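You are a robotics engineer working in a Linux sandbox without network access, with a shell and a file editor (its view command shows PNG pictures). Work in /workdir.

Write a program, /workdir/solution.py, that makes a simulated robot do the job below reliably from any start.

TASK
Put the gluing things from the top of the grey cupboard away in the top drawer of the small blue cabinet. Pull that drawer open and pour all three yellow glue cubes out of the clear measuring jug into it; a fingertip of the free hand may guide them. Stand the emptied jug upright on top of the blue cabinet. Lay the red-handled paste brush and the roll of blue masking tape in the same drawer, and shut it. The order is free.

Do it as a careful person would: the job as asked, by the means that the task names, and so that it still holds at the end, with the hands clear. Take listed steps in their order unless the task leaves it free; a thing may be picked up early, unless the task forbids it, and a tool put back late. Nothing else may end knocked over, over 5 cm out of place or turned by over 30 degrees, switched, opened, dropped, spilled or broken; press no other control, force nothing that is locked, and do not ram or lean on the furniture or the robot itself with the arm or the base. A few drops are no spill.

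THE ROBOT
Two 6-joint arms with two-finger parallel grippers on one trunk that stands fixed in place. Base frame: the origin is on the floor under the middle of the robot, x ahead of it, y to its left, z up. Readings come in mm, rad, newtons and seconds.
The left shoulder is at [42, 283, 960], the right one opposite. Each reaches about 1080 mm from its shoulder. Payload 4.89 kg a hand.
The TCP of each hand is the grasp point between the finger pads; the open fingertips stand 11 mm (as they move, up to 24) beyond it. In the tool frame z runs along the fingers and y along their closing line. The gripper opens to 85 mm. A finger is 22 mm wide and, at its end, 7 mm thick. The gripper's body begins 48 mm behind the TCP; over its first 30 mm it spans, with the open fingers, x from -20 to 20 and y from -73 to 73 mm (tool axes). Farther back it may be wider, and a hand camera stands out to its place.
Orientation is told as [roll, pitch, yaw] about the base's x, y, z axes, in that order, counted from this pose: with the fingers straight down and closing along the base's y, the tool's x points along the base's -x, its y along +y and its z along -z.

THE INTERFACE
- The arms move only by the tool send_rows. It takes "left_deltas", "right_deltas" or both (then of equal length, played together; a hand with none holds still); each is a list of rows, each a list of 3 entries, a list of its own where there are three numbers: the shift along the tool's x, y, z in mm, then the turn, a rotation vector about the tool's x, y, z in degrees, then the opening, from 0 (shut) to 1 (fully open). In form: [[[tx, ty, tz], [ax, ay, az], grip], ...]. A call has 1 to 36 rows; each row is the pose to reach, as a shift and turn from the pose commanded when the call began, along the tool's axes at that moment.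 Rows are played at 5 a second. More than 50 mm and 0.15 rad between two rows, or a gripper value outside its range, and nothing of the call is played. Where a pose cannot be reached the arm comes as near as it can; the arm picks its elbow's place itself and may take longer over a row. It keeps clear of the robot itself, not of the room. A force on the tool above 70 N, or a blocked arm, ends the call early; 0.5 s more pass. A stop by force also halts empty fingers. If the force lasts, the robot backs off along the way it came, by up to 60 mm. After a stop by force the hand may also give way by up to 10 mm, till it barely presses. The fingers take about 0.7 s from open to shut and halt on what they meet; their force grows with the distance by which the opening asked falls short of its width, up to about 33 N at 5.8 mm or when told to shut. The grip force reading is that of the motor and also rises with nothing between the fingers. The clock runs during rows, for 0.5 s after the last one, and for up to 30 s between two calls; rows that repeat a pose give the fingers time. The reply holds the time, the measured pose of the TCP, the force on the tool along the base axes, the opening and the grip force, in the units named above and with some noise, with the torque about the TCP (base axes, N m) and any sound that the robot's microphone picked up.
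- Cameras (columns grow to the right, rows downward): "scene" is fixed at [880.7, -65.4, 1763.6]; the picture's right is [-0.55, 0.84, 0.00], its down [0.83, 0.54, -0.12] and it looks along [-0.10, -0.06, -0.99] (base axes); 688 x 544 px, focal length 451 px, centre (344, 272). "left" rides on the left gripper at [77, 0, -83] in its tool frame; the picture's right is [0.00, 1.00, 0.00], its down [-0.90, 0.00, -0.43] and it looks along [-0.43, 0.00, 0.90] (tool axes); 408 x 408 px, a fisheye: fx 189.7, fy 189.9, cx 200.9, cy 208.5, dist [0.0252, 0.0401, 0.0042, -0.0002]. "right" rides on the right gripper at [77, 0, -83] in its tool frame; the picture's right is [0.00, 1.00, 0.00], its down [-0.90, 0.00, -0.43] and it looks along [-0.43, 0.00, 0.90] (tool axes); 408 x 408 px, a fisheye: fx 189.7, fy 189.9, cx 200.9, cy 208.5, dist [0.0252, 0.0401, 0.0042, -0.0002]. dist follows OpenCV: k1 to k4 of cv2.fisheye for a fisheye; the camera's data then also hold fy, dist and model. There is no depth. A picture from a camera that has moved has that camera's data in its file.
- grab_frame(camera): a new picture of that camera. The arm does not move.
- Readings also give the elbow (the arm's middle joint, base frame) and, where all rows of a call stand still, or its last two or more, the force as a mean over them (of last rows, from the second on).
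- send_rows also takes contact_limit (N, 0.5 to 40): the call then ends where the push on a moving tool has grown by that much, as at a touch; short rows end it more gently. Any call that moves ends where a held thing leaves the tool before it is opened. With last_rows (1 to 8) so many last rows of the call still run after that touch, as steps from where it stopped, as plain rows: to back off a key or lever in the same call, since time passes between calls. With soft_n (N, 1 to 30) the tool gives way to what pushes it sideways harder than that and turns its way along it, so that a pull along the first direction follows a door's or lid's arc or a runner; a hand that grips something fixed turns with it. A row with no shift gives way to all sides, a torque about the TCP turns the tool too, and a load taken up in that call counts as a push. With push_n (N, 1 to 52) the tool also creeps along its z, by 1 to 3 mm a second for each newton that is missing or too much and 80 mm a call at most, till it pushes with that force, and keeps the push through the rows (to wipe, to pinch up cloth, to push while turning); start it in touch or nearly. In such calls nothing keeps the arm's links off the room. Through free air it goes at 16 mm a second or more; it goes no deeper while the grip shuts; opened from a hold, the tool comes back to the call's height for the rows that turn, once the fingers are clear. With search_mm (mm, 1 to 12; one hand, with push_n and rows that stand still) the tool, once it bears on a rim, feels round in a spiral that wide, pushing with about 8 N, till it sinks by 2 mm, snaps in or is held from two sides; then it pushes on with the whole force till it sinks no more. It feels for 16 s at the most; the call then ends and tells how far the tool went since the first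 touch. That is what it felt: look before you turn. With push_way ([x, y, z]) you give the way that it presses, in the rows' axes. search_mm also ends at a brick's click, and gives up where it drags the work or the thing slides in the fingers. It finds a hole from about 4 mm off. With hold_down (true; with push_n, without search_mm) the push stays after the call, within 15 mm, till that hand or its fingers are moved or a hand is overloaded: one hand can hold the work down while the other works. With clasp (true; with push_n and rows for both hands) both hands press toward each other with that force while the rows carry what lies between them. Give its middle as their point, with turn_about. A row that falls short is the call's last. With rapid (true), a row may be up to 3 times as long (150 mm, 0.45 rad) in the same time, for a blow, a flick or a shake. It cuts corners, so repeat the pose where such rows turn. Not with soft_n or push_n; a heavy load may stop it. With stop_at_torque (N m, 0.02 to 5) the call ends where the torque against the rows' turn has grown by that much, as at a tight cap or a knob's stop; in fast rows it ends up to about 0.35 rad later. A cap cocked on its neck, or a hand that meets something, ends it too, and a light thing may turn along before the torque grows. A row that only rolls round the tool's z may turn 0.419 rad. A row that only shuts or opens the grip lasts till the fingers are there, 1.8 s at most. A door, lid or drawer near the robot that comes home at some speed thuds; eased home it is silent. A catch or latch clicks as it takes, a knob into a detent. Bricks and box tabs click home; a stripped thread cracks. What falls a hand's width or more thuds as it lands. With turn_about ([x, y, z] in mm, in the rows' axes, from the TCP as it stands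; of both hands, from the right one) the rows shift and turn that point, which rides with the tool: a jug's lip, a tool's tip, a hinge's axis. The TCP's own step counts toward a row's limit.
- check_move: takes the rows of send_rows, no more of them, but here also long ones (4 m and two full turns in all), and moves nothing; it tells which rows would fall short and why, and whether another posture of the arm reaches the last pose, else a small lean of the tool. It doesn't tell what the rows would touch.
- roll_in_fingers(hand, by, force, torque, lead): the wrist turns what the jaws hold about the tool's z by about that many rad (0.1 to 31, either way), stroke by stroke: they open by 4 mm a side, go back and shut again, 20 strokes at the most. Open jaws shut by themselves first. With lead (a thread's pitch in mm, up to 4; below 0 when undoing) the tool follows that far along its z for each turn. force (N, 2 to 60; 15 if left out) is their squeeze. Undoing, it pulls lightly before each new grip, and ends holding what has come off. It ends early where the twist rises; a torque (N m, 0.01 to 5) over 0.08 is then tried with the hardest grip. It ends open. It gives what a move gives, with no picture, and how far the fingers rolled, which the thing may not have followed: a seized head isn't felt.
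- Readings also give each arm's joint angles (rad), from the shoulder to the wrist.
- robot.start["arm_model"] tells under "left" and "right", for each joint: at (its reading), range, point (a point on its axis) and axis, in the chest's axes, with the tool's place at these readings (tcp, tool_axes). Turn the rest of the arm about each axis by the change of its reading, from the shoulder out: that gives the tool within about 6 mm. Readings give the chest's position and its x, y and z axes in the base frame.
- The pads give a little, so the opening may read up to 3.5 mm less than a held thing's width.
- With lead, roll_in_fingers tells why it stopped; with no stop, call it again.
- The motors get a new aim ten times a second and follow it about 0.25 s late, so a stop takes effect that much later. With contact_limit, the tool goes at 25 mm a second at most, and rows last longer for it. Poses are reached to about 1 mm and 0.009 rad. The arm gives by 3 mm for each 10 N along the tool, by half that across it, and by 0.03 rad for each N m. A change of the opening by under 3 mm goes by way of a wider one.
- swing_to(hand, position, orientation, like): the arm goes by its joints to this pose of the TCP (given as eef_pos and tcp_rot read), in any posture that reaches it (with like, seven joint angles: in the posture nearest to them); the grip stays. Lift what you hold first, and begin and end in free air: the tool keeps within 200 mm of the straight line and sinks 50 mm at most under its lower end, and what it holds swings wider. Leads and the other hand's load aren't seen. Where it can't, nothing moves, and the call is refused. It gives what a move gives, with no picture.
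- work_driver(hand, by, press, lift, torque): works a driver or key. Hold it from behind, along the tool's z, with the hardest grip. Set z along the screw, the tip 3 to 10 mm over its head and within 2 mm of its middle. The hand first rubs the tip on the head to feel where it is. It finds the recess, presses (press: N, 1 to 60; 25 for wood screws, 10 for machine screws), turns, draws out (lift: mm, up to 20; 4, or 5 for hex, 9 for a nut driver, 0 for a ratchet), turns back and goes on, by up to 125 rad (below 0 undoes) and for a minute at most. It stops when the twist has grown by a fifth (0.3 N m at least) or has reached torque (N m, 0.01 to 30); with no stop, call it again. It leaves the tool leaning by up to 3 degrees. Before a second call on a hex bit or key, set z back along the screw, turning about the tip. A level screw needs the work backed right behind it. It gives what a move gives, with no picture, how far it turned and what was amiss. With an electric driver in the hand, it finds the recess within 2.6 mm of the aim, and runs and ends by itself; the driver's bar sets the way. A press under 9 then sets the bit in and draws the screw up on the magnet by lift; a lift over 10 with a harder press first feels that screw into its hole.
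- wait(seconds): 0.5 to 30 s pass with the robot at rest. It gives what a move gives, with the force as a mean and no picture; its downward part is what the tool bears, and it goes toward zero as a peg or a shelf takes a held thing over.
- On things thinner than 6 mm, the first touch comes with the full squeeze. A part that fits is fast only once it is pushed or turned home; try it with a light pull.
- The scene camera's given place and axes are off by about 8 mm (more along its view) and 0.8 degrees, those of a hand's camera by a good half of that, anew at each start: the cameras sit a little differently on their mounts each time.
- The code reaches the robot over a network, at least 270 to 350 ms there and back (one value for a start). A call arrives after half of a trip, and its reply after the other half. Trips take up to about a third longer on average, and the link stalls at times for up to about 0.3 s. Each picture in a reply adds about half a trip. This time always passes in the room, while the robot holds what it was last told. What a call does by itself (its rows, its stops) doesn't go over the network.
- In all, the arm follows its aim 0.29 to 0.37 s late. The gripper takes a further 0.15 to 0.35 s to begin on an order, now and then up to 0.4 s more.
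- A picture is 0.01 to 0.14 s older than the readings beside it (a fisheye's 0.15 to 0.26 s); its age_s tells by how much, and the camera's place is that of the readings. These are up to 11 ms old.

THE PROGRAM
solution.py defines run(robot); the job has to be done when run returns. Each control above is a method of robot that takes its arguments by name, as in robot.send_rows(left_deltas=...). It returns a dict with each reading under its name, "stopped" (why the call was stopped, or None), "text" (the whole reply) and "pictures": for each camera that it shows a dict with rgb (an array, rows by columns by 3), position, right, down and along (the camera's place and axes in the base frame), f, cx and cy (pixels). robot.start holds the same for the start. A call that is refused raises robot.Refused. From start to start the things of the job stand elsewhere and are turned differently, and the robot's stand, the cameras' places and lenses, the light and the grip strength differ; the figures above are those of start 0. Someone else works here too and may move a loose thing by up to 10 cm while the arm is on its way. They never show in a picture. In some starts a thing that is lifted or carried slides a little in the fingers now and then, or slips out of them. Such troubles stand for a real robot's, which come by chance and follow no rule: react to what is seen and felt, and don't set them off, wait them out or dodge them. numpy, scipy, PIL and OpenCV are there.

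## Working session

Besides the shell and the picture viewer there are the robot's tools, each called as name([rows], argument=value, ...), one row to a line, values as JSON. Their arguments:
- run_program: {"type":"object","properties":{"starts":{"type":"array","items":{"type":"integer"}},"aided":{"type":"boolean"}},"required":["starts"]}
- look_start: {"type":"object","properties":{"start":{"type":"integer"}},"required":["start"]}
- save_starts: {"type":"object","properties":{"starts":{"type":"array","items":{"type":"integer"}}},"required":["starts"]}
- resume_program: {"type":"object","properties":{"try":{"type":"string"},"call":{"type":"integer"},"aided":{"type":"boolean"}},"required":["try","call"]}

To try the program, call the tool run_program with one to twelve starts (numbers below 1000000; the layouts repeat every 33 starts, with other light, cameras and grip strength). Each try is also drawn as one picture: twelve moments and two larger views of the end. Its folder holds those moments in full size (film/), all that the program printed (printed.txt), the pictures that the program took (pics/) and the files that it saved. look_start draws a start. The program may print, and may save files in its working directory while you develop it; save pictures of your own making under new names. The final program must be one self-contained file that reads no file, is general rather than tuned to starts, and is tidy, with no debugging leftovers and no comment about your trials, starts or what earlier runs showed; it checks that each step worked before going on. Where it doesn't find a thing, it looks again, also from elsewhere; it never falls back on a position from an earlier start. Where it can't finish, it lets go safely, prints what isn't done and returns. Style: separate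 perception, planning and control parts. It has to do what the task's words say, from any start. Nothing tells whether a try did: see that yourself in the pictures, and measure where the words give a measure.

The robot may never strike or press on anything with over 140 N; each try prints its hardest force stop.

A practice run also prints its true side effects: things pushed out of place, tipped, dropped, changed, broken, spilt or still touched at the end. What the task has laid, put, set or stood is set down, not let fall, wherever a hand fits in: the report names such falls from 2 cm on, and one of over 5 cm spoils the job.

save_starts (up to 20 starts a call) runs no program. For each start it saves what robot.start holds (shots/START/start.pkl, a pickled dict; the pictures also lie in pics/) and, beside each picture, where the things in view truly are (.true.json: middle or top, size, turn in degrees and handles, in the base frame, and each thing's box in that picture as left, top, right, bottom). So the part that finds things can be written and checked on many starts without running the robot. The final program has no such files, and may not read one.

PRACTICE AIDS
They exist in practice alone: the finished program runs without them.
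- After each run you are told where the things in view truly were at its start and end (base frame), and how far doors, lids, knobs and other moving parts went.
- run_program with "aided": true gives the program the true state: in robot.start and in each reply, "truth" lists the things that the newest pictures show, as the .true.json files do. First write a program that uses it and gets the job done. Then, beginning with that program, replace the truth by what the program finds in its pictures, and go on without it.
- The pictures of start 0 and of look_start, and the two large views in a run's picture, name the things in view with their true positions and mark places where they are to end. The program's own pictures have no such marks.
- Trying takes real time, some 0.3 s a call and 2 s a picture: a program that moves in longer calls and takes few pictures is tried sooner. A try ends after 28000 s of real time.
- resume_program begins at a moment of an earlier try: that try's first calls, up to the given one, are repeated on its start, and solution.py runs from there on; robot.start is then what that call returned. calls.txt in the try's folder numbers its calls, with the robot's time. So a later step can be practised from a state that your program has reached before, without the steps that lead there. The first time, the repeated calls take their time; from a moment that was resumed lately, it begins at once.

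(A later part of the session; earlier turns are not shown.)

```bash
cd /workdir && cat src/a_head.py
```

```text
"""Puts the gluing things away in the top drawer of the blue cabinet.

The parts are: geometry, perception (pictures to poses), planning (poses to
collision-free paths) and control (paths to robot calls, and the job itself).
Lengths are in mm, angles in rad, poses are 4x4 matrices in the base frame.
"""
import itertools
import math
from dataclasses import dataclass, field
from functools import cached_property

import cv2
import numpy as np
from scipy.sparse.csgraph import dijkstra
from scipy.spatial.transform import Rotation

DEG = math.pi / 180
HANDS = ("left", "right")

# Furniture. The cabinet's frame lies on the floor under its middle, x into it.
CABINET_DEPTH, CABINET_WIDTH, CABINET_TOP = 400.0, 280.0, 620.0
CABINET_FRONT = -CABINET_DEPTH / 2
CUPBOARD_TOP = 800.0
CUPBOARD_X, CUPBOARD_Y = (-220.0, 205.0), (-1028.0, -218.0)
WALL_X = 208.0

# The top drawer, shut, in the cabinet's frame.
BAR_X, BAR_Z, BAR_THICKNESS = -240.0, 552.0, 12.0
PANEL_THICKNESS, PANEL_HALF_WIDTH, PANEL_BOTTOM, PANEL_TOP = 15.0, 117.0, 502.0, 596.0
DRAWER_FLOOR, DRAWER_RIM = 516.0, 575.0
DRAWER_HALF_WIDTH, DRAWER_LENGTH = 100.0, 342.0

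# Loose things. Their frames lie in the middle of their foot.
TAPE_RADIUS, TAPE_CORE_RADIUS, TAPE_HOLE_RADIUS, TAPE_HEIGHT = 56.0, 41.0, 38.0, 25.0
# Brush: x runs from the handle to the bristles; (x, half width) along the handle.
BRUSH_HANDLE = ((-115, 0), (-111, 8.5), (-100, 13.5), (-83, 15), (-62, 13), (-38, 9.5),
                (-23, 12), (-3, 19.5), (14, 24.5))
BRUSH_END, BRUSH_HALF_WIDTH, BRUSH_HEIGHT = 111.0, 25.5, 17.0
# Jug: x runs from the handle to the spout.
JUG_HEIGHT, JUG_RIM_RADIUS, JUG_FOOT_RADIUS, JUG_LIP = 145.0, 60.0, 50.0, 76.0
STRAP_X, STRAP_WIDTH, STRAP_THICKNESS, STRAP_BOTTOM, STRAP_TOP = -95.5, 22.0, 9.5, 32.0, 139.0
# The jug's red scale: (height, first and last azimuth in degrees) of its strokes and figures.
JUG_SCALE = ((53, 70, 78), (67.5, 70, 103), (82, 70, 78), (95.5, 70, 103), (109, 70, 78), (122, 70, 112))
CUBE_SIDE, CUBE_HEIGHT, CUBE_COUNT = 32.0, 24.0, 3
CLUTTER_HEIGHT = 50.0

# Gripper.
FULL_OPENING, PAD_HALF_WIDTH, PAD_LENGTH = 85.0, 11.0, 37.0


class Setback(Exception):
    """A step did not work out; the text tells which."""


# ======================================================================
# Geometry
# ======================================================================

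def shift(x=0.0, y=0.0, z=0.0):
    """Translations; the arguments may be arrays."""
    x, y, z = np.broadcast_arrays(x, y, z)
    poses = np.tile(np.eye(4), x.shape + (1, 1))
    poses[..., :3, 3] = np.stack([x, y, z], -1)
    return poses


def turn(axis, angle):
    """Rotations about "x", "y" or "z"; the angle may be an array."""
    angle = np.asarray(angle, float)
    i, j = {"x": (1, 2), "y": (2, 0), "z": (0, 1)}[axis]
    poses = np.tile(np.eye(4), angle.shape + (1, 1))
    poses[..., i, i] = poses[..., j, j] = np.cos(angle)
    poses[..., j, i], poses[..., i, j] = np.sin(angle), -np.sin(angle)
    return poses


def level(x, y, z, yaw):
    """Upright poses."""
    return shift(x, y, z) @ turn("z", yaw)


def inverse(poses):
    return np.linalg.inv(poses)


def transform(poses, points):
    """Carries points (..., m, 3) from the frames poses (..., 4, 4) to the base."""
    return np.asarray(points, float) @ np.swapaxes(poses[..., :3, :3], -1, -2) + poses[..., None, :3, 3]


def place_of(poses):
    return poses[..., :3, 3]


def yaw_of(poses):
    return np.arctan2(poses[..., 1, 0], poses[..., 0, 0])


def wrapped(angle):
    return (angle + math.pi) % (2 * math.pi) - math.pi


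def unit(vectors):
    return vectors / (np.linalg.norm(vectors, axis=-1, keepdims=True) + 1e-9)


def dot(a, b):
    return (a * b).sum(-1)


def grid(*axes):
    """All combinations of the values given, one to a row."""
    return np.stack(np.meshgrid(*axes, indexing="ij"), -1).reshape(-1, len(axes)).astype(float)


def span(low, high, step):
    """Values from low to high, both included, at most step apart."""
    return np.linspace(low, high, max(1, math.ceil(abs(high - low) / step)) + 1)


def circle(radius, z, count):
    angles = np.arange(count) * 2 * math.pi / count
    return np.stack([radius * np.cos(angles), radius * np.sin(angles), np.full(count, z)], -1)


def gap(a, b):
    """Distance and angle between two poses."""
    angle = Rotation.from_matrix(a[:3, :3].T @ b[:3, :3]).magnitude()
    return float(np.linalg.norm(place_of(a) - place_of(b))), float(angle)


def nearest_pose(poses, pose):
    """The index of the pose that is most like the one given."""
    return int(np.argmin([distance + 200 * angle for distance, angle in (gap(other, pose) for other in poses)]))


def straight(a, b, step, step_angle=0.1):
    """Poses on the straight way from a (left out) to b."""
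    distance, angle = gap(a, b)
    count = max(1, math.ceil(distance / step), math.ceil(angle / step_angle))
    parts = np.arange(1, count + 1)[:, None] / count
    rotation = Rotation.from_matrix(a[:3, :3].T @ b[:3, :3]).as_rotvec()
    poses = np.tile(np.eye(4), (count, 1, 1))
    poses[:, :3, :3] = a[:3, :3] @ Rotation.from_rotvec(parts * rotation).as_matrix()
    poses[:, :3, 3] = place_of(a) + parts * (place_of(b) - place_of(a))
    return poses


def fingertip(width):
    """How far the fingertips stand beyond the TCP at this opening."""
    return math.sqrt(57.2 ** 2 - (width / 2 - 5.1) ** 2) - 32.3


FINGERS_DOWN = turn("y", math.pi)
```

```bash
cd /workdir && sed -n 1,290p src/b_perception.py
```

```text
# ======================================================================
# Perception
# ======================================================================

def ramp(values, low, high):
    return np.clip((values - low) / (high - low), 0, 1).astype(np.float32)


class Lens:
    """Where a camera stood for a picture and how it maps the room to pixels.

    The mount is the camera's shift and turn away from its given place, in its own axes.
    """

    def __init__(self, picture, mount=(0.0,) * 6):
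        axes = np.array([picture["right"], picture["down"], picture["along"]], float)
        self.position = np.array(picture["position"], float) + np.asarray(mount[:3]) @ axes
        self.axes = cv2.Rodrigues(np.array(mount[3:], float))[0].T @ axes
        self.focal = np.array([picture["f"], picture.get("fy", picture["f"])], float)
        self.centre = np.array([picture["cx"], picture["cy"]], float)
        self.distortion = picture["dist"] if picture.get("model") == "fisheye" else None

    def project(self, points):
        local = (points - self.position) @ self.axes.T
        if self.distortion is None:
            scale = 1 / np.maximum(local[..., 2], 1e-3)
        else:
            radius = np.hypot(local[..., 0], local[..., 1]) + 1e-9
            angle = np.arctan2(radius, local[..., 2])
            scale = angle * np.polyval([*self.distortion[::-1], 1], angle ** 2) / radius
        return self.centre + self.focal * local[..., :2] * scale[..., None]


class Camera(Lens):
    """One picture, with its projection and its maps of colour evidence (0 to 1)."""

    def __init__(self, picture, mount=(0.0,) * 6):
        super().__init__(picture, mount)
        self.picture, self.rgb = picture, np.asarray(picture["rgb"], np.float32)

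    def sample(self, image, points):
        """Values of a map where these base points appear; 0 outside the picture."""
        pixels = np.clip(self.project(points), -9, 9999).astype(np.float32)
        flat = pixels.reshape(-1, pixels.shape[-2], 2)
        parts = [cv2.remap(image, flat[k:k + 30000], None, cv2.INTER_LINEAR) for k in range(0, len(flat), 30000)]
        return np.concatenate(parts).reshape(pixels.shape[:-1])

    @cached_property
    def clear(self):
        """1 where the picture shows the room, 0 on a fisheye's dark corners and at the hand's own fingers."""
        rows, columns = np.indices(self.rgb.shape[:2])
        across, down = (columns - self.centre[0]) / self.focal[0], (rows - self.centre[1]) / self.focal[1]
        hidden = (np.hypot(across, down) > 1.1) | (down > 0.1)
        return 1 - (hidden & (self.distortion is not None)).astype(np.float32)

    @cached_property
    def _logs(self):
        """Logarithms of the three channels, with the colour cast taken out."""
        logs = np.log(cv2.GaussianBlur(self.rgb, (0, 0), 0.7) + 8)
        tint = logs - logs.mean(-1, keepdims=True)
        greyish = (np.ptp(logs, axis=-1) < 0.25) & (self.rgb.mean(-1) > 70)
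        if greyish.sum() > 2000:
            logs = logs - np.median(tint[greyish], axis=0)
        return np.moveaxis(logs, -1, 0)

    @cached_property
    def brightness(self):
        return self._logs.mean(0).astype(np.float32)

    @cached_property
    def blue(self):
        r, g, b = self._logs
        return ramp(np.minimum(b - r - 0.12, 1.6 * (b - g - 0.08)), 0.05, 0.45)

    @cached_property
    def blueness(self):
        """Like blue, but linear in the pixels' values, so that a blurred edge keeps its place."""
        return (self.rgb[..., 2] - self.rgb[..., :2].mean(-1)) / 70

    @cached_property
    def tint(self):
        """Greenness, in steps of about what clear plastic adds to anything seen through it."""
        r, g, b = np.moveaxis(cv2.GaussianBlur(self.rgb, (0, 0), 0.9), -1, 0)
        return (g - (r + b) / 2) / 2

    @cached_property
    def darkness(self):
        return 1 - self.rgb.mean(-1) / 100

    @cached_property
    def red(self):
        r, g, b = self._logs
        return ramp(np.minimum(r - g, r - b) - np.maximum(g - b - 0.15, 0), 0.2, 0.7)

    @cached_property
    def yellow(self):
        r, g, b = self._logs
        return ramp(g - b - 1.5 * np.abs(r - g - 0.06), 0.1, 0.3)


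class Outline:
    """Points on a thing's edges. Each counts where just one of its two faces is seen."""

    def __init__(self, points, tangents, outward, first, second):
        self.points, self.tangents, self.outward, self.first, self.second = (
            np.array(part, float) for part in np.broadcast_arrays(points, tangents, outward, first, second))

    def __add__(self, other):
        return Outline(*(np.concatenate(pair) for pair in zip(vars(self).values(), vars(other).values())))

    @staticmethod
    def edge(points, first, second):
        first, second = np.broadcast_arrays(np.asarray(first, float), np.asarray(second, float))
        return Outline(points, np.cross(first, second), first + second, first, second)

    @staticmethod
    def border(corners, normal, step):
        """A flat patch; its corners run anticlockwise about the normal, the last side is left open."""
        corners, normal = np.array(corners, float), np.array(normal, float)
        parts = []
        for a, b in zip(corners[:-1], corners[1:]):
            count = max(1, round(np.linalg.norm(b - a) / step))
            points = a + (np.arange(count)[:, None] + 0.5) / count * (b - a)
            parts.append(Outline(points, unit(b - a), np.cross(unit(b - a), normal), normal, -normal))
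        return sum(parts[1:], parts[0])

    @staticmethod
    def box(low, high, step):
        """The upper and the upright edges of a box."""
        bounds, axes, parts = np.array([low, high], float), np.eye(3), []
        for along in range(3):
            i, j = (along + 1) % 3, (along + 2) % 3
            for a, b in itertools.product((0, 1), repeat=2):
                if (i, a) == (2, 0) or (j, b) == (2, 0):
                    continue
                marks = span(bounds[0, along], bounds[1, along], step)
                points = (bounds[a, i] * axes[i] + bounds[b, j] * axes[j]
                          + (marks[:-1] + marks[1:])[:, None] / 2 * axes[along])
                parts.append(Outline.edge(points, (2 * a - 1) * axes[i], (2 * b - 1) * axes[j]))
        return sum(parts[1:], parts[0])

    def _seen_from(self, camera, poses):
        """For each pose and point: whether it counts, and a step of one pixel outward."""
        view = transform(inverse(poses), camera.position[None]) - self.points
        counts = (dot(view, self.first) > 0) != (dot(view, self.second) > 0)
        across = unit(np.cross(self.tangents, view))
        across *= np.sign(dot(across, self.outward))[..., None]
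        return counts, across * np.linalg.norm(view, axis=-1, keepdims=True) / camera.focal[0]

    def contrast(self, camera, image, poses, pixels=0.0, width=0.0, foreign=np.inf):
        """Mean of inside minus outside, taken this many pixels plus mm from the outline.

        Steps of more than foreign belong to other things and do not count.
        """
        counts, across = self._seen_from(camera, poses)
        across = pixels * across + width * unit(across)
        inside = camera.sample(image, transform(poses, self.points - across))
        outside_points = transform(poses, self.points + across)
        framed = camera.sample(np.ones_like(image), outside_points) > 0.99
        steps = inside - camera.sample(image, outside_points)
        steps = np.clip(steps, -1, 1) * (np.abs(steps) < foreign)
        return (steps * counts * framed).sum(-1) / np.maximum(counts.sum(-1), 1)

    def edges(self, camera, image, pose, reach):
        """The points at which the map steps down within so many pixels; the steps' pixels and directions."""
        counts, across = self._seen_from(camera, pose)
        pixels = camera.project(transform(pose, self.points))
        normals = unit(camera.project(transform(pose, self.points + across)) - pixels)
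        marks = np.arange(-reach - 1.5, reach + 1.6, 0.25)
        lines = (pixels[:, None] + marks[:, None] * normals[:, None]).astype(np.float32)
        values = cv2.remap(image, lines, None, cv2.INTER_LINEAR, borderValue=np.nan)
        steps = np.nan_to_num(values[:, :-12] - values[:, 12:])
        peaks = steps.argmax(1)[:, None]
        weights = np.maximum(steps - steps.max(1)[:, None] / 2, 0) * (np.abs(np.arange(steps.shape[1]) - peaks) < 12)
        pixels = pixels + normals * (weights @ marks[6:-6] / (weights.sum(1) + 1e-9))[:, None]
        found = counts & np.isfinite(values).all(1) & (steps.max(1) > 0.2)
        return self.points[found], pixels[found], normals[found]


def climb(score, start, steps, rounds=3):
    """Searches ever finer grids for the values with the best score; gives both."""
    best, steps = np.array(start, float), np.array(steps, float)
    offsets = grid(*[np.arange(-2, 3)] * len(best))
    for _ in range(rounds):
        values = best + offsets * steps
        scores = score(values)
        best, steps = values[np.argmax(scores)], steps / 2.5
    return best, float(scores.max())


def climb_level(score, pose, step, step_angle, rounds=3):
    """Like climb, for the place and yaw of an upright thing."""
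    def poses(values):
        return pose @ level(values[..., 0], values[..., 1], 0, values[..., 2])
    best, value = climb(lambda values: score(poses(values)), (0, 0, 0), (step, step, step_angle), rounds)
    return poses(best), value


def robust_fit(residuals, values, spreads):
    """The values that best cancel the residuals (in units of their noise), each drawn toward 0 by its spread."""
    for softness in (8, 4, 2, 1, 1):
        misses = residuals(values)
        slopes = np.array([residuals(values + 0.01 * step) - misses for step in np.diag(spreads)]) / 0.01
        weighted = slopes / (1 + (misses / softness) ** 2)
        values = values - spreads * np.linalg.solve(weighted @ slopes.T + np.eye(len(values)),
                                                    weighted @ misses + values / spreads)
    return values


def pad_outline():
    """The long sides and the tips of the dark pads of an open hand, in the tool frame."""
    parts = []
    for side in (-1, 1):
        def corner(x, z):
            return 11.75 * x, side * (43.45 + 0.25 * x), 11.4 - z

        corners = [corner(-1, 28), corner(-1, 2), corner(-0.75, 0), corner(0.75, 0), corner(1, 2), corner(1, 28)]
        parts += [Outline.border(corners[k:k + 2][::side], (0, side, 0), 2) for k in (0, 2, 4)]
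    return sum(parts[1:], parts[0])


def cabinet_outline(step, bottom=60.0):
    x, y = CABINET_DEPTH / 2 - 0.7, CABINET_WIDTH / 2 - 0.7
    return Outline.box((-x, -y, bottom), (x, y, CABINET_TOP - 0.3), step)


@dataclass
class Sighting:
    """Edges found in one picture: points of the cabinet, or of the hand if its pose is given, and their pixels."""
    camera: str
    picture: dict
    tool: np.ndarray
    points: np.ndarray
    pixels: np.ndarray
    normals: np.ndarray


class Calibration:
    """Fits the cameras' mounts and the cabinet's pose to the edges of the pads and of the cabinet seen so far."""
    CAMERAS = ("scene", *HANDS)
    SPREADS = np.array([[6, 6, 12, 0.009, 0.009, 0.009], *[[3, 3, 6, 0.005, 0.005, 0.005]] * 2,
                        [30, 30, 1, 0.002, 0.002, 0.1]])
    PIXEL_NOISE = 0.4

    def __init__(self):
        self.values = np.zeros(self.SPREADS.shape)
        self.first_guess = np.eye(4)
        self.sightings = []

    @property
    def cabinet(self):
        x, y, _, _, _, yaw = self.values[-1]
        return self.first_guess @ level(x, y, 0, yaw)

    def camera(self, name, picture):
        return Camera(picture, self.values[self.CAMERAS.index(name)])

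    def add_pads(self, hand, picture, tool):
        """Takes in a picture that shows the hand's open fingers."""
        camera, pads = Camera(picture), pad_outline()
        offsets = grid(span(-14, 14, 2), span(-14, 14, 2), span(-24, 24, 3))
        scores = pads.contrast(camera, camera.darkness, shift(*(-offsets @ camera.axes).T) @ tool, pixels=2)
        if scores.max() > 0.15:
            self.values[self.CAMERAS.index(hand), :3] = offsets[np.argmax(scores)]
            camera = self.camera(hand, picture)
            self._add(Sighting(hand, picture, tool, *pads.edges(camera, camera.darkness, tool, 3)))

    def add_cabinet(self, name, picture):
        """Takes in a picture that may show the cabinet."""
        outline = cabinet_outline(15, 300)
        for reach in (7, 3):
            camera = self.camera(name, picture)
            image = np.where(camera.clear > 0, camera.blueness, np.nan)
            if not self._add(Sighting(name, picture, None, *outline.edges(camera, image, self.cabinet, reach))):
                return
            if reach > 3:
                self.sightings.pop()

    def _add(self, sighting):
        if len(sighting.points) < 12:
            return False
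        self.sightings.append(sighting)
        self.values = robust_fit(self._misses, self.values.ravel(), self.SPREADS.ravel()).reshape(self.SPREADS.shape)
        return True

    def _misses(self, values):
        *mounts, (x, y, z, roll, pitch, yaw) = values.reshape(self.SPREADS.shape)
        cabinet = (self.first_guess @ level(x, y, CABINET_TOP + z, yaw) @ turn("y", pitch) @ turn("x", roll)
                   @ shift(0, 0, -CABINET_TOP))
```

```bash
cd /workdir && sed -n 290,540p src/b_perception.py
```

```text
                   @ shift(0, 0, -CABINET_TOP))
        misses = []
        for seen in self.sightings:
            lens = Lens(seen.picture, mounts[self.CAMERAS.index(seen.camera)])
            pixels = lens.project(transform(cabinet if seen.tool is None else seen.tool, seen.points))
            misses.append(dot(pixels - seen.pixels, seen.normals))
        return np.concatenate(misses) / self.PIXEL_NOISE


class Area:
    """A level rectangle in some frame, onto which pictures are laid out like a map."""
    CELL = 2.5

    def __init__(self, frame, xs, ys, z):
        self.frame, self.xs, self.ys, self.z = frame, xs, ys, z
        self.x, self.y = np.arange(*xs, self.CELL), np.arange(*ys, self.CELL)

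    def map(self, camera, image, height):
        points = transform(self.frame, grid(self.x, self.y, [self.z + height]))
        return camera.sample(image, points.reshape(len(self.x), len(self.y), 3))

    def pose(self, row, column, yaw=0.0):
        return self.frame @ level(self.xs[0] + row * self.CELL, self.ys[0] + column * self.CELL, self.z, yaw)

    def contains(self, pose, margin=0.0):
        x, y, z = place_of(inverse(self.frame) @ pose)
        return (self.xs[0] + margin <= x <= self.xs[1] - margin and self.ys[0] + margin <= y <= self.ys[1] - margin
                and abs(z - self.z) < 40)

    def inner(self, margin):
        return Area(self.frame, np.add(self.xs, (margin, -margin)), np.add(self.ys, (margin, -margin)), self.z)

    @staticmethod
    def about(pose, reach=150):
        """The square round an upright thing."""
        return Area(pose, (-reach, reach), (-reach, reach), 0)

    def blobs(self, mask, least_size, height):
        """Boxes (frame, low corner, high corner) of this height round the patches of a map, and their sizes."""
        mask = cv2.morphologyEx(mask.astype(np.uint8), cv2.MORPH_OPEN, np.ones((3, 3), np.uint8))
        count, labels, stats, _ = cv2.connectedComponentsWithStats(mask)
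        boxes, sizes = [], []
        for label in range(1, count):
            size = stats[label, cv2.CC_STAT_AREA] * self.CELL ** 2
            if size >= least_size:
                middle, sides, angle = cv2.minAreaRect(np.argwhere(labels == label).astype(np.float32))
                x, y = (np.array(sides) + 1) * self.CELL / 2
                boxes.append((self.pose(*middle, angle * DEG), (-x, -y, 0), (x, y, height)))
                sizes.append(size)
        return boxes, sizes

    def match(self, layers, reach, yaws=(0.0,)):
        """Best pose and score for pairs of a map and a function that weighs places on the thing."""
        marks = np.arange(-round(reach / self.CELL), round(reach / self.CELL) + 1) * self.CELL
        x, y = np.meshgrid(marks, marks, indexing="ij")
        best = (-np.inf, None)
        for yaw in yaws:
            along, across = x * math.cos(yaw) + y * math.sin(yaw), y * math.cos(yaw) - x * math.sin(yaw)
            total = 0
            for image, weigh in layers:
                kernel = weigh(along, across).astype(np.float32)
                total = total + cv2.filter2D(image, -1, kernel / kernel.clip(0).sum(), borderType=cv2.BORDER_CONSTANT)
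            row, column = np.unravel_index(np.argmax(total), total.shape)
            if total[row, column] > best[0]:
                best = (float(total[row, column]), self.pose(row, column, yaw))
        return best[1], best[0] / len(layers)


def find_cabinet(cameras):
    """The pose of the blue cabinet, its front toward the robot, or None."""
    def fit(outline, pixels, width):
        return lambda poses: np.mean([outline.contrast(c, c.blue, poses, pixels, width) for c in cameras], axis=0)

    floor = Area(np.eye(4), (0, 1500), (-1200, 1200), CABINET_TOP)
    blue = sum(floor.map(camera, camera.blue, 0) for camera in cameras)
    seed, _ = floor.match([(blue, lambda x, y: np.hypot(x, y) < CABINET_WIDTH / 2)], CABINET_WIDTH / 2)
    x, y, yaw = grid(span(-200, 200, 25), span(-200, 200, 25), np.arange(-90, 90, 9) * DEG).T
    poses = seed @ level(x, y, -CABINET_TOP, yaw + math.atan2(seed[1, 3], seed[0, 3]))
    pose = poses[np.argmax(fit(cabinet_outline(110), 0, 30)(poses))]
    for step, angle, pixels, width in ((10, 2 * DEG, 1, 14), (3, 0.7 * DEG, 2, 3)):
        pose, value = climb_level(fit(cabinet_outline(20), pixels, width), pose, step, angle, 2)
    if dot(pose[:3, 0], place_of(pose)) < 0:
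        pose = pose @ turn("z", math.pi)
    return pose if value > 0.08 else None


def find_tape(camera, area):
    """The pose of the roll of tape lying on this area, or None."""
    def weigh(x, y):
        radius = np.hypot(x, y)
        return (1.0 * (abs(radius - 48.5) < 7.5) - 1.0 * (abs(radius - 31) < 8) - 0.45 * (abs(radius - 78) < 6))

    pose, value = area.match([(area.map(camera, camera.blue, TAPE_HEIGHT), weigh)], 85)
    if value < 0.3:
        return None
    radial = circle(1, 0, 48)
    core = circle(TAPE_CORE_RADIUS, TAPE_HEIGHT, 48)[::-1]
    outline = (Outline.edge(circle(TAPE_RADIUS, TAPE_HEIGHT, 48), (0, 0, 1), radial)
               + Outline.edge(circle(TAPE_RADIUS, 0, 48), (0, 0, -1), radial)
               + Outline.border([*core, core[0]], (0, 0, 1), 6))
    best, value = climb(lambda xy: outline.contrast(camera, camera.blue, pose @ shift(*xy.T), 1.5, 1), (0, 0), (3, 3))
    return pose @ shift(*best) if value > 0.25 else None


def brush_half_width(x):
    return np.interp(x, *zip(*BRUSH_HANDLE, (BRUSH_END, BRUSH_HALF_WIDTH)), left=-99, right=-99)


def find_brush(camera, area):
    """The pose of the brush lying on this area, or None."""
    shoulder = BRUSH_HANDLE[-1][0]

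    def weigh(x, y):
        handle = (abs(y) < brush_half_width(x)) & (x < shoulder)
        around = (abs(y) < 38) & (x > BRUSH_HANDLE[0][0] - 15) & (x < shoulder + 20)
        return 1.0 * handle - 0.6 * (around & ~handle)

    red = area.map(camera, camera.red, BRUSH_HEIGHT / 2)
    pose, value = area.match([(red, weigh)], 130, np.arange(0, 360, 6) * DEG)
    if value < 0.3:
        return None
    corners = [(x, side * y, BRUSH_HEIGHT / 2) for side in (1, -1) for x, y in BRUSH_HANDLE[::-side]]
    outline = (Outline.border(corners[:len(BRUSH_HANDLE)] + corners[len(BRUSH_HANDLE) + 1:], (0, 0, 1), 4)
               + Outline.border([(shoulder, y, BRUSH_HEIGHT) for y in (-18, 18)], (0, 0, 1), 2))
    pose, value = climb_level(lambda poses: outline.contrast(camera, camera.red, poses, 1.5, 3), pose, 2, 2 * DEG)
    return pose if value > 0.25 else None


def find_cubes(camera, area):
    """Boxes round the cubes on this area, and about how many cubes they hold."""
    boxes, sizes = area.blobs(area.map(camera, camera.yellow, CUBE_HEIGHT / 2) > 0.5, 200, CUBE_SIDE)
    return boxes, sum(max(1, round(size / (1.1 * CUBE_SIDE ** 2))) for size in sizes)


def find_clutter(camera, area, things):
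    """Boxes round the dark things on this area, other than those at the poses given."""
    seen = area.map(camera, camera.clear, 0) > 0.99
    brightness = area.map(camera, camera.brightness, 0)
    dark = seen & (brightness < np.median(brightness[seen]) - 0.45) if seen.any() else seen
    points = transform(area.frame, grid(area.x, area.y, [area.z]))
    for name, pose in things.items():
        x, y, _ = transform(inverse(pose), points).T
        covered = (abs(x) < BRUSH_END + 25) & (abs(y) < 48) if name == "brush" else np.hypot(x, y) < 85
        dark &= ~covered.reshape(dark.shape)
    return area.blobs(dark, 1500, CLUTTER_HEIGHT)[0]


def find_opening(camera, cabinet):
    """How far the top drawer stands open, from the outline of its front."""
    panel = Outline.box((CABINET_FRONT, -PANEL_HALF_WIDTH, PANEL_BOTTOM),
                        (CABINET_FRONT + PANEL_THICKNESS, PANEL_HALF_WIDTH, PANEL_TOP), 10)
    openings = span(0, 325, 1)
    scores = np.min([panel.contrast(camera, camera.blue, cabinet @ shift(-openings), 1.5, width)
                     for width in (2, 6)], axis=0)
    return float(openings[np.argmax(scores)]) if scores.max() > 0.2 else 0.0


def jug_wall(azimuths, heights):
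    radii = np.interp(heights, (0, JUG_HEIGHT), (JUG_FOOT_RADIUS, JUG_RIM_RADIUS))
    return np.stack(np.broadcast_arrays(radii * np.cos(azimuths), radii * np.sin(azimuths), heights), -1)


def jug_outlines():
    """The round body of the jug, and its handle."""
    facet, taper = 10 * DEG, (JUG_RIM_RADIUS - JUG_FOOT_RADIUS) / JUG_HEIGHT

    def normals(azimuths):
        return np.stack([np.cos(azimuths), np.sin(azimuths), np.full(len(azimuths), -taper)], -1)

    ring = np.arange(0, 2 * math.pi - 0.01, facet)
    azimuths, heights = grid(ring, span(20, 130, 19)).T
    body = (Outline.edge(jug_wall(azimuths, heights), normals(azimuths - facet / 2), normals(azimuths + facet / 2))
            + Outline.edge(jug_wall(ring, JUG_HEIGHT), (0, 0, 1), normals(ring))
            + Outline.edge(jug_wall(ring[::2], 0), (0, 0, -1), normals(ring[::2])))
    x, y = STRAP_THICKNESS / 2, STRAP_WIDTH / 2
    handle = (Outline.box((STRAP_X - x, -y, STRAP_BOTTOM), (STRAP_X + x, y, STRAP_TOP - 15), 11)
              + Outline.box((STRAP_X + 8, -y, STRAP_TOP - 2 * x), (-JUG_RIM_RADIUS - 3, y, STRAP_TOP), 11))
    return body, handle


JUG_BODY, JUG_HANDLE = jug_outlines()
JUG_MARKS = np.concatenate([grid(span(first, last, 4) * DEG, [height]) for height, first, last in JUG_SCALE])


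def jug_place_evidence(camera, poses, width):
    """How clearly the jug's round body, and cubes in its foot, show at these poses."""
    inside, outside = (camera.sample(camera.yellow, transform(poses, ring)).mean(-1)
                       for ring in (circle(30, CUBE_HEIGHT + 4, 18), circle(56, CUBE_HEIGHT - 6, 18)))
    cubes = np.maximum(inside - 1.5 * outside, 0)
    return cubes + JUG_BODY.contrast(camera, camera.tint, poses, 1.5, width, foreign=7)


def jug_turn_evidence(camera, poses):
    """How clearly the jug's handle and its red scale show at these poses."""
    below, on, above = (camera.sample(camera.tint, transform(poses, jug_wall(JUG_MARKS[:, 0], JUG_MARKS[:, 1] + rise)))
                        for rise in (-7, 0, 7))
    scale = np.clip(np.minimum(below, above) - on, -0.5, 1.5).mean(-1)
    return scale + JUG_HANDLE.contrast(camera, camera.tint, poses, 2, 1, foreign=3.5)


def jug_places(cameras, area):
    """The three likeliest places for the jug on an area, and the best one's evidence."""
    xy = grid(span(*area.xs, 7), span(*area.ys, 7))
    scores = np.mean([jug_place_evidence(camera, area.frame @ shift(*xy.T, area.z), 4) for camera in cameras], axis=0)
    places, best = [], scores.max()
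    for _ in range(3):
        peak = xy[np.argmax(scores)]
        places.append(area.frame @ shift(*peak, area.z))
        scores[np.linalg.norm(xy - peak, axis=1) < 20] = -np.inf
    return places, best


def find_jug(camera, area):
    """About where the jug stands on this area, or None. A far picture does not tell how it is turned."""
    places, evidence = jug_places([camera], area.inner(30))
    return places[0] if evidence > 0.65 else None


def fit_jug(cameras, guess, yaws):
    """The jug's pose from close pictures, about the guess and turned from it by about one of the yaws; or None."""
    def by_place(poses):
        return sum(jug_place_evidence(camera, poses, 1) for camera in cameras)

    def by_turn(poses):
        return sum(jug_turn_evidence(camera, poses) for camera in cameras)

    seeds = np.array([guess, *jug_places(cameras, Area.about(guess))[0]])
    places = (seeds[:, None] @ shift(*grid(span(-9, 9, 3), span(-9, 9, 3)).T)).reshape(-1, 4, 4)
    scores = by_place(places) + np.array([by_turn(places @ turn("z", yaw)) for yaw in yaws])
    row, column = np.unravel_index(np.argmax(scores), scores.shape)
    pose, value = climb_level(lambda poses: by_place(poses) + by_turn(poses),
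                              places[column] @ turn("z", yaws[row]), 1.2, 1.5 * DEG, 2)
    rival = scores[np.abs(wrapped(yaws - yaws[row])) > 25 * DEG].max(initial=0)
    return pose if value > 1.3 * len(cameras) and value > rival + 0.55 else None


def find_again(name, camera, last):
    """A thing's pose in a close picture, about where it was last seen; or None."""
    if name == "jug":
        return fit_jug([camera], last, span(-12, 12, 3) * DEG)
    return FINDERS[name](camera, Area.about(last))


FINDERS = {"jug": find_jug, "brush": find_brush, "tape": find_tape}
```

```bash
cd /workdir && sed -n 1,360p src/c_planning.py
```

```text
# ======================================================================
# Planning
# ======================================================================

STANDOFF = 110.0        # from where a grasp is approached
LIFT = 45.0             # how high a thing is carried over its support
HOVER = 25.0            # where the feeling descent onto an open support begins
TRANSIT_MARGIN = 22.0
CLOSE_MARGIN = 1.5
TRIED_GRIPS = 24
RELAY_COST = 3.0        # of setting a thing down once more on its way
FULL_TILT = 135 * DEG
OPENINGS = (300, 280, 260, 240)     # to which the drawer may be pulled, best first
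RUN_UP = 15.0           # before the drawer's front is pushed
BAR_APPROACH_WIDTH = 30.0
WRISTS = (1, -1)        # the two postures of a wrist: the sign of its middle joint
CAMERA_IN_TOOL = (77.0, 0.0, -83.0)
JOINT_WEIGHTS = np.array([1.0, 1.0, 0.7, 0.4, 0.4, 0.2])


def other_hand(hand):
    return HANDS[1 - HANDS.index(hand)]


class Arm:
    """Kinematics of one arm. The left one is worked out as the mirror image of the right."""
    JOINTS = [0, 1, 3, 4, 5, 6]

    def __init__(self, hand, model, chest):
        self.hand = hand
        self.mirror = np.array([1.0, 1.0 if hand == "right" else -1.0, 1.0])
        points, axes = np.array(model["point"])[self.JOINTS], np.array(model["axis"])[self.JOINTS]
        self.base = points[0] + chest
        self.limits = np.array(model["range"])[self.JOINTS].T
        self.upper, self.fore = (np.linalg.norm(np.cross(points[k + 1] - points[k], axes[1])) for k in (1, 2))
        self.shoulder_offset, self.elbow_offset, _, self.wrist_offset = np.abs((points[1:5] - points[0]) @ axes[1])
        self.wrist_length = abs((points[5] - points[4]) @ axes[4])
        self.tool_length = abs((np.array(model["tcp"]) - points[4]) @ axes[5])

    @staticmethod
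    def _plane(azimuth):
        cos, sin = np.cos(azimuth), np.sin(azimuth)
        return np.stack([cos, sin, 0 * cos], -1), np.stack([-sin, cos, 0 * cos], -1), np.array([0.0, 0.0, 1.0])

    def _chain(self, joints):
        """Elbow and wrist in the arm's plane, the plane's normal, and the wrist's axes (base frame)."""
        ahead, side, up = self._plane(joints[..., 0])
        shoulder, elbow, bend, swivel, roll = (joints[..., k, None] for k in range(1, 6))
        elbow_at = self.upper * (np.sin(shoulder) * ahead + np.cos(shoulder) * up)
        wrist_at = elbow_at + self.fore * (np.sin(shoulder + elbow) * ahead + np.cos(shoulder + elbow) * up)
        pitch = shoulder + elbow - bend
        stem = np.cos(pitch) * ahead - np.sin(pitch) * up
        z = np.cos(swivel) * side - np.sin(swivel) * (np.sin(pitch) * ahead + np.cos(pitch) * up)
        x = -np.cos(roll) * stem - np.sin(roll) * np.cross(z, stem)
        return [vector * self.mirror for vector in (elbow_at, wrist_at, side, stem, x, z)]

    def poses(self, joints):
        _, wrist, side, stem, x, z = self._chain(joints)
        poses = np.tile(np.eye(4), joints.shape[:-1] + (1, 1))
        tcp = self.base + wrist + self.wrist_offset * side + self.wrist_length * stem + self.tool_length * z
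        poses[..., :3, :] = np.stack([x, np.cross(z, x), z, tcp], -1)
        return poses

    def solve(self, poses, wrist):
        """Joint angles, elbow up, for these tool poses; and how strained each is (inf: out of reach)."""
        x, z = poses[..., :3, 0] * self.mirror, poses[..., :3, 2] * self.mirror
        centre = (place_of(poses) - self.base) * self.mirror - self.tool_length * z
        radius = np.maximum(np.hypot(centre[..., 0], centre[..., 1]), self.wrist_offset)
        azimuth = np.arctan2(centre[..., 1], centre[..., 0]) - np.arcsin(self.wrist_offset / radius)
        ahead, side, up = self._plane(azimuth)
        swivel = wrist * np.arccos(np.clip(dot(z, side), -1, 1))
        pitch = np.arctan2(-wrist * dot(z, ahead), -wrist * z[..., 2])
        stem = np.cos(pitch)[..., None] * ahead - np.sin(pitch)[..., None] * up
        out, high = dot(centre - self.wrist_length * stem, ahead), (centre - self.wrist_length * stem)[..., 2]
        elbow = np.arccos(np.clip((out ** 2 + high ** 2 - self.upper ** 2 - self.fore ** 2)
                                  / (2 * self.upper * self.fore), -1, 1))
        shoulder = np.arctan2(out, high) - np.arctan2(self.fore * np.sin(elbow), self.upper + self.fore * np.cos(elbow))
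        middle = self.limits[:, 3].mean()
        bend = middle + wrapped(shoulder + elbow - pitch - middle)
        roll = np.arctan2(-dot(x, np.cross(z, stem)), -dot(x, stem))
        joints = np.stack([azimuth, shoulder, elbow, bend, swivel, roll], -1)
        slack = np.minimum.reduce([(elbow - 0.2) / 0.45, (np.abs(np.sin(swivel)) - 0.3) / 0.35,
                                   (self.room(joints) - 0.05) / 0.3, (radius - 215) / 150])
        return joints, np.where(slack > 0, np.clip(1 - slack, 0, 1), np.inf)

    def room(self, joints):
        """The least angle left to a joint's limit."""
        return np.minimum(joints - self.limits[0], self.limits[1] - joints).min(-1)

    def spheres(self, joints):
        """Rows of (x, y, z, radius) round the upper arm, the forearm and the wrist."""
        elbow, wrist, side, stem, _, z = (vector[..., None, :] for vector in self._chain(joints))

        def row(a, b, count, radius):
            centres = self.base + a + np.linspace(0, 1, count)[:, None] * (b - a)
            return np.concatenate([centres, np.full(centres.shape[:-1] + (1,), radius)], -1)

        shoulder, inner, outer = self.shoulder_offset * side, self.elbow_offset * side, self.wrist_offset * side
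        hub = wrist + outer + self.wrist_length * stem
        upper = [row(0 * side - (0, 0, 90), 0 * side, 2, 75), row(shoulder, elbow + shoulder, 6, 66)]
        fore = [row(elbow + inner, wrist + inner, 7, 62)]
        hand_side = [row(wrist + 0.5 * outer, wrist + outer - 20 * stem, 2, 52),
                     row(hub - 50 * stem, hub - 20 * z, 2, 52), row(hub + 30 * z, hub + 80 * z, 2, 50)]
        return [np.concatenate(part, -2) for part in (upper, fore, hand_side)]

    @property
    def parked(self):
        """Joint angles with the arm drawn in and turned aside."""
        return np.array([-1.0, -0.3, 1.9, 1.6, math.pi / 2, -1.0])


def balls(centres, radius):
    centres = np.asarray(centres, float).reshape(-1, 3)
    return np.column_stack([centres, np.full(len(centres), radius)])


def moved_balls(poses, spheres):
    centres = transform(poses, spheres[:, :3])
    return np.concatenate([centres, np.broadcast_to(spheres[:, 3:], centres.shape[:-1] + (1,))], -1)


def hand_spheres(width):
    """Spheres round the gripper and its camera, in the tool frame."""
    tip, half = fingertip(width), width / 2
    parts = [balls(grid([0], [-18, 18], [-68]), 26), balls(grid([0], [0], [-105, -135]), 46),
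             balls((85, 0, -95), 31), balls((55, 0, -120), 22)]
    for side in (-1, 1):
        knuckle, elbow = np.array([0, side * (half + 17), tip - 50]), np.array([0, side * (46 + half / 5), tip - 92])
        parts += [balls(grid([-7.5, 7.5], [side * (half + 3.5)], [tip - 3.5, tip - 16]), 3.5),
                  balls((0, side * (half + 9), tip - 32), 11), balls(knuckle, 16),
                  balls((knuckle + elbow) / 2, 18), balls(elbow, 21)]
    return np.concatenate(parts)


HAND_HULL = np.concatenate([balls((0, 0, -5), 52), balls((0, 0, -70), 76), balls((80, 0, -100), 36)])


@dataclass
class Shape:
    """A loose thing as spheres (for carrying), as a rough hull, and as boxes (as an obstacle)."""
    spheres: np.ndarray
    hull: np.ndarray
    boxes: list


SHAPES = {
    "jug": Shape(
        np.concatenate([balls(circle(41, 10, 12), 10), balls(circle(51, 135, 16), 10), balls((69, 0, 138), 7),
                        balls(circle(33, 32, 8), 20), balls(circle(39, 112, 8), 20), balls((0, 0, 56), 54),
                        balls((0, 0, 86), 57), balls(grid([STRAP_X], [0], [42, 70, 130]), 12)]),
        balls((0, 0, 75), 96),
        [((-60, -60, 0), (JUG_LIP, 60, JUG_HEIGHT)), ((-101, -12, 0), (-60, 12, JUG_HEIGHT))]),
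    "tape": Shape(
        balls(circle(45.5, 11, 20), 11), balls((0, 0, 12), 58),
        [((-x, -y, 0), (x, y, TAPE_HEIGHT)) for x, y in ((56, 22), (43, 43), (22, 56))]),
    "brush": Shape(
        np.concatenate([balls([(x, side * max(0.0, np.interp(x, (-60, -35, 10), (7, 3, 17.5))), 8)
                               for x in span(-107, 103, 15) for side in (-1, 1)], 8)]),
        balls(grid([-70, 0, 70], [0], [8]), 48),
        [((-115, -15, 0), (-14, 15, BRUSH_HEIGHT)), ((-14, -26, 0), (BRUSH_END, 26, BRUSH_HEIGHT))]),
}

TRUNK_BOXES = [((-105, -565, 740), (185, 565, 800)), ((-75, -75, 0), (75, 75, 800)),
               ((-100, -35, 800), (-30, 35, 2000))]


@dataclass
class Layout:
    """What is known of the room."""
    cabinet: np.ndarray
    opening: float = 0.0
    things: dict = field(default_factory=dict)
    cubes: list = field(default_factory=list)
    clutter: list = field(default_factory=list)

    @property
    def cupboard_top(self):
        return Area(self.cabinet, CUPBOARD_X, CUPBOARD_Y, CUPBOARD_TOP)

    @property
    def cabinet_top(self):
        return Area(self.cabinet, (CABINET_FRONT, -CABINET_FRONT), (-CABINET_WIDTH / 2, CABINET_WIDTH / 2), CABINET_TOP)

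    @property
    def drawer_floor(self):
        front = CABINET_FRONT - self.opening + PANEL_THICKNESS
        return Area(self.cabinet, (front, front + DRAWER_LENGTH), (-DRAWER_HALF_WIDTH, DRAWER_HALF_WIDTH), DRAWER_FLOOR)

    def furniture(self):
        """Boxes (frame, low corner, high corner) of all that is fixed."""
        half, (back, left), (front, right) = CABINET_WIDTH / 2, *np.array([CUPBOARD_X, CUPBOARD_Y]).T[::-1]
        middle = (left + right) / 2
        boxes = [((CABINET_FRONT, -half, 0), (-CABINET_FRONT, half, CABINET_TOP)),
                 ((BAR_X - 8, -65, 0), (CABINET_FRONT, 65, PANEL_BOTTOM - 35)),
                 ((front, right, 0), (back, left, CUPBOARD_TOP)),
                 ((front - 45, middle - 65, 450), (front, middle + 65, CUPBOARD_TOP - 20)),
                 ((front, right - 400, 0), (back, right, CUPBOARD_TOP)),
                 ((WALL_X, -3000, 0), (WALL_X + 500, 3000, 3000))]
        return [(self.cabinet, *box) for box in boxes] + [(np.eye(4), *box) for box in TRUNK_BOXES] + self.clutter

    def drawer(self):
        front, half = CABINET_FRONT - self.opening, DRAWER_HALF_WIDTH
        boxes = [((front, -PANEL_HALF_WIDTH, PANEL_BOTTOM), (front + PANEL_THICKNESS, PANEL_HALF_WIDTH, PANEL_TOP)),
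                 ((BAR_X - self.opening - 6, -62, BAR_Z - 6), (front, 62, BAR_Z + 6)),
                 ((front, -half, PANEL_BOTTOM - 30), (CABINET_FRONT, half, DRAWER_FLOOR)),
                 ((front, half, PANEL_BOTTOM), (CABINET_FRONT, half + 8, DRAWER_RIM)),
                 ((front, -half - 8, PANEL_BOTTOM), (CABINET_FRONT, -half, DRAWER_RIM))]
        return [(self.cabinet, *box) for box in boxes]

    def loose(self, without=()):
        return self.cubes + [(pose, *box) for name, pose in self.things.items() if name not in without
                             for box in SHAPES[name].boxes]

    def obstacles(self, without=(), contents=True):
        """All boxes, but those of the things named and, if so asked, of the drawer's contents."""
        loose = [box for box in self.loose(without) if contents or box[0][2, 3] > DRAWER_RIM]
        return self.furniture() + self.drawer() + loose


def box_clearance(spheres, boxes):
    """The least gap between spheres (n, m, 4) and boxes, for each of the n."""
    spheres = spheres.astype(np.float32)
    least, last = np.full(spheres.shape[:-1], 1e4, np.float32), None
    for frame, low, high in boxes:
        if frame is not last:
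            offsets = (spheres[..., :3] - place_of(frame).astype(np.float32)).reshape(-1, 3)
            local, last = (frame[:3, :3].T.astype(np.float32) @ offsets.T).reshape(3, *least.shape), frame
        x, y, z = (np.maximum(float(a) - values, values - float(b)) for values, a, b in zip(local, low, high))
        outside = np.sqrt(np.maximum(x, 0) ** 2 + np.maximum(y, 0) ** 2 + np.maximum(z, 0) ** 2)
        least = np.minimum(least, outside + np.minimum(np.maximum(np.maximum(x, y), z), 0))
    return (least - spheres[..., 3]).min(-1)


def sphere_clearance(a, b):
    distances = np.linalg.norm(a[..., :, None, :3] - b[..., None, :, :3], axis=-1)
    return (distances - a[..., :, None, 3] - b[..., None, :, 3]).min((-1, -2))


class Space:
    """Where one arm may go, with its fingers at some opening and maybe a thing in them."""

    def __init__(self, arm, boxes, other_arm, width, grip=None):
        self.arm, self.boxes, self.other_arm = arm, boxes, other_arm
        self.body, self.hull = hand_spheres(width), HAND_HULL
        if grip:
            shape = SHAPES[grip.grasps.name]
            self.body = np.concatenate([self.body, moved_balls(inverse(grip.hold), shape.spheres)])
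            self.hull = np.concatenate([self.hull, moved_balls(inverse(grip.hold), shape.hull)])

    def clearance(self, joints):
        poses = self.arm.poses(joints)
        upper, fore, wrist = self.arm.spheres(joints)
        hull = moved_balls(poses, self.hull)
        outer = np.concatenate([wrist, hull], -2)
        room = box_clearance(np.concatenate([fore, wrist, moved_balls(poses, self.body)], -2), self.boxes)
        return np.minimum.reduce([room, sphere_clearance(upper, outer), sphere_clearance(fore, hull) + 25,
                                  sphere_clearance(np.concatenate([upper, fore, outer], -2), self.other_arm) - 20])

    def strain(self, poses, wrist, margin=CLOSE_MARGIN):
        """Strain at each pose; inf where it is out of reach or in collision."""
        joints, strain = self.arm.solve(poses, wrist)
        reached = np.flatnonzero(np.isfinite(strain))
        for part in np.array_split(reached, 1 + len(reached) // 400) if len(reached) else ():
            strain[part[self.clearance(joints[part]) < margin]] = np.inf
        return strain

    def follows(self, poses, wrist, margin=CLOSE_MARGIN):
        """Whether the tool can run through these poses in one sweep."""
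        joints, strain = self.arm.solve(poses, wrist)
        return bool(np.isfinite(strain).all() and np.abs(np.diff(joints, axis=0)).max(initial=0) < 0.6
                    and (self.clearance(joints) >= margin).all())

    def crosses(self, joints):
        """Whether a path keeps well clear of things, but for its ends, which may be near them."""
        room, gained = self.clearance(joints), 2.0 * np.arange(len(joints))
        return bool((room + 1 >= np.minimum(np.minimum(room[0] + gained, room[-1] + gained[::-1]), TRANSIT_MARGIN)).all())

    def route(self, start, goal):
        """Joint angles, close together, that lead from start to goal through free air; or None."""
        nodes = np.concatenate([[start, goal], self._stopovers(start, goal)])
        keep = (self.clearance(nodes) > TRANSIT_MARGIN) & (self.arm.room(nodes) > 0.1) & (nodes[:, 2] > 0.4)
        keep[:2] = True
        nodes = nodes[keep]
        costs = np.linalg.norm((nodes[:, None] - nodes) * JOINT_WEIGHTS, axis=-1) + 0.1
        passed = set()
        for _ in range(300):
            total, before = dijkstra(costs, indices=0, return_predecessors=True)
            if not np.isfinite(total[1]):
                return None
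            chain = [1]
            while chain[0] != 0:
                chain.insert(0, before[chain[0]])
            legs = {(a, b): joint_line(nodes[a], nodes[b]) for a, b in zip(chain, chain[1:])}
            for (a, b), leg in legs.items():
                if (a, b) not in passed and not self.crosses(np.concatenate([[nodes[a]], leg])):
                    costs[a, b] = costs[b, a] = np.inf
                    break
                passed.add((a, b))
            else:
                return np.concatenate([[start], *legs.values()])
        return None

    @staticmethod
    def _stopovers(start, goal):
        """Postures between two others, with the hand raised or drawn in."""
        mix, shoulder, elbow = grid([0, 0.5, 1], [0, -0.2, -0.45, -0.8], [0, -0.3, 0.3]).T
        nodes = start + mix[:, None] * (goal - start)
        nodes[:, 1:4] += np.column_stack([shoulder, elbow, shoulder + elbow])
        generator = np.random.default_rng(0)
        scattered = start + generator.random((60, 6)) * (goal - start) + generator.normal(0, 0.3, (60, 6))
        scattered[:, 1:3] = generator.uniform((-0.3, 1.2), (0.5, 2.1), (60, 2))
        return np.concatenate([nodes, scattered])

    def carry(self, start, goal, wrist):
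        """Poses that bring a held thing from start to goal, turning it about the vertical only; or None."""
        short = yaw_of(goal @ inverse(start))
        top = max(start[2, 3], goal[2, 3])
        inward = unit(np.append((self.arm.base - place_of(start + goal) / 2)[:2], 0))
        for rise, drawn_in, yaw in itertools.product((0, 50, 120), (0, 120, -120, 240),
                                                     (short, short - math.copysign(2 * math.pi, short))):
            a, b = (np.array([*place_of(pose)[:2], top + rise]) for pose in (start, goal))
            corners = np.array([a, (a + b) / 2 + drawn_in * inward, b])
            length = np.linalg.norm(np.diff(corners, axis=0), axis=1).sum()
            parts = np.linspace(0, 1, 2 + int(max(length / 28, abs(yaw) / 0.09)))
            across = turn("z", parts * yaw) @ start
            across[:, :3, 3] = np.column_stack([np.interp(parts, (0, 0.5, 1), axis) for axis in corners.T])
            up, down = straight(start, across[0], 22), straight(across[-1], goal, 22)
            path = np.concatenate([up, across[1:], down])
            if self.follows(path, wrist) and self.crosses(self.arm.solve(across, wrist)[0]):
                return path
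        return None


def joint_line(a, b):
    """Joint angles from a (left out) to b, in steps that suit one row each."""
    change = np.abs(b - a)
    count = max(1, math.ceil(change @ (1.0, 1.0, 0.7, 0.3, 0.3, 0.1) / 0.05), math.ceil(change.sum() / 0.2))
    return a + np.arange(1, count + 1)[:, None] / count * (b - a)


@dataclass
class Grasps:
    """Ways to hold a thing: tool poses in its frame with their costs, and the openings that go with them."""
    name: str
    holds: np.ndarray
    costs: np.ndarray
    approach_width: float
    width: float
    release_width: float
    width_tolerance: float
    landing_force: float
    from_above: bool = True

    def leaving(self, tool):
        """The way of the opened hand off the thing."""
        way = span(0, STANDOFF + 20, 18)
        return shift(0, 0, way) @ tool if self.from_above else shift(0, 0, -4) @ tool @ shift(0, 0, -0.8 * way)
```

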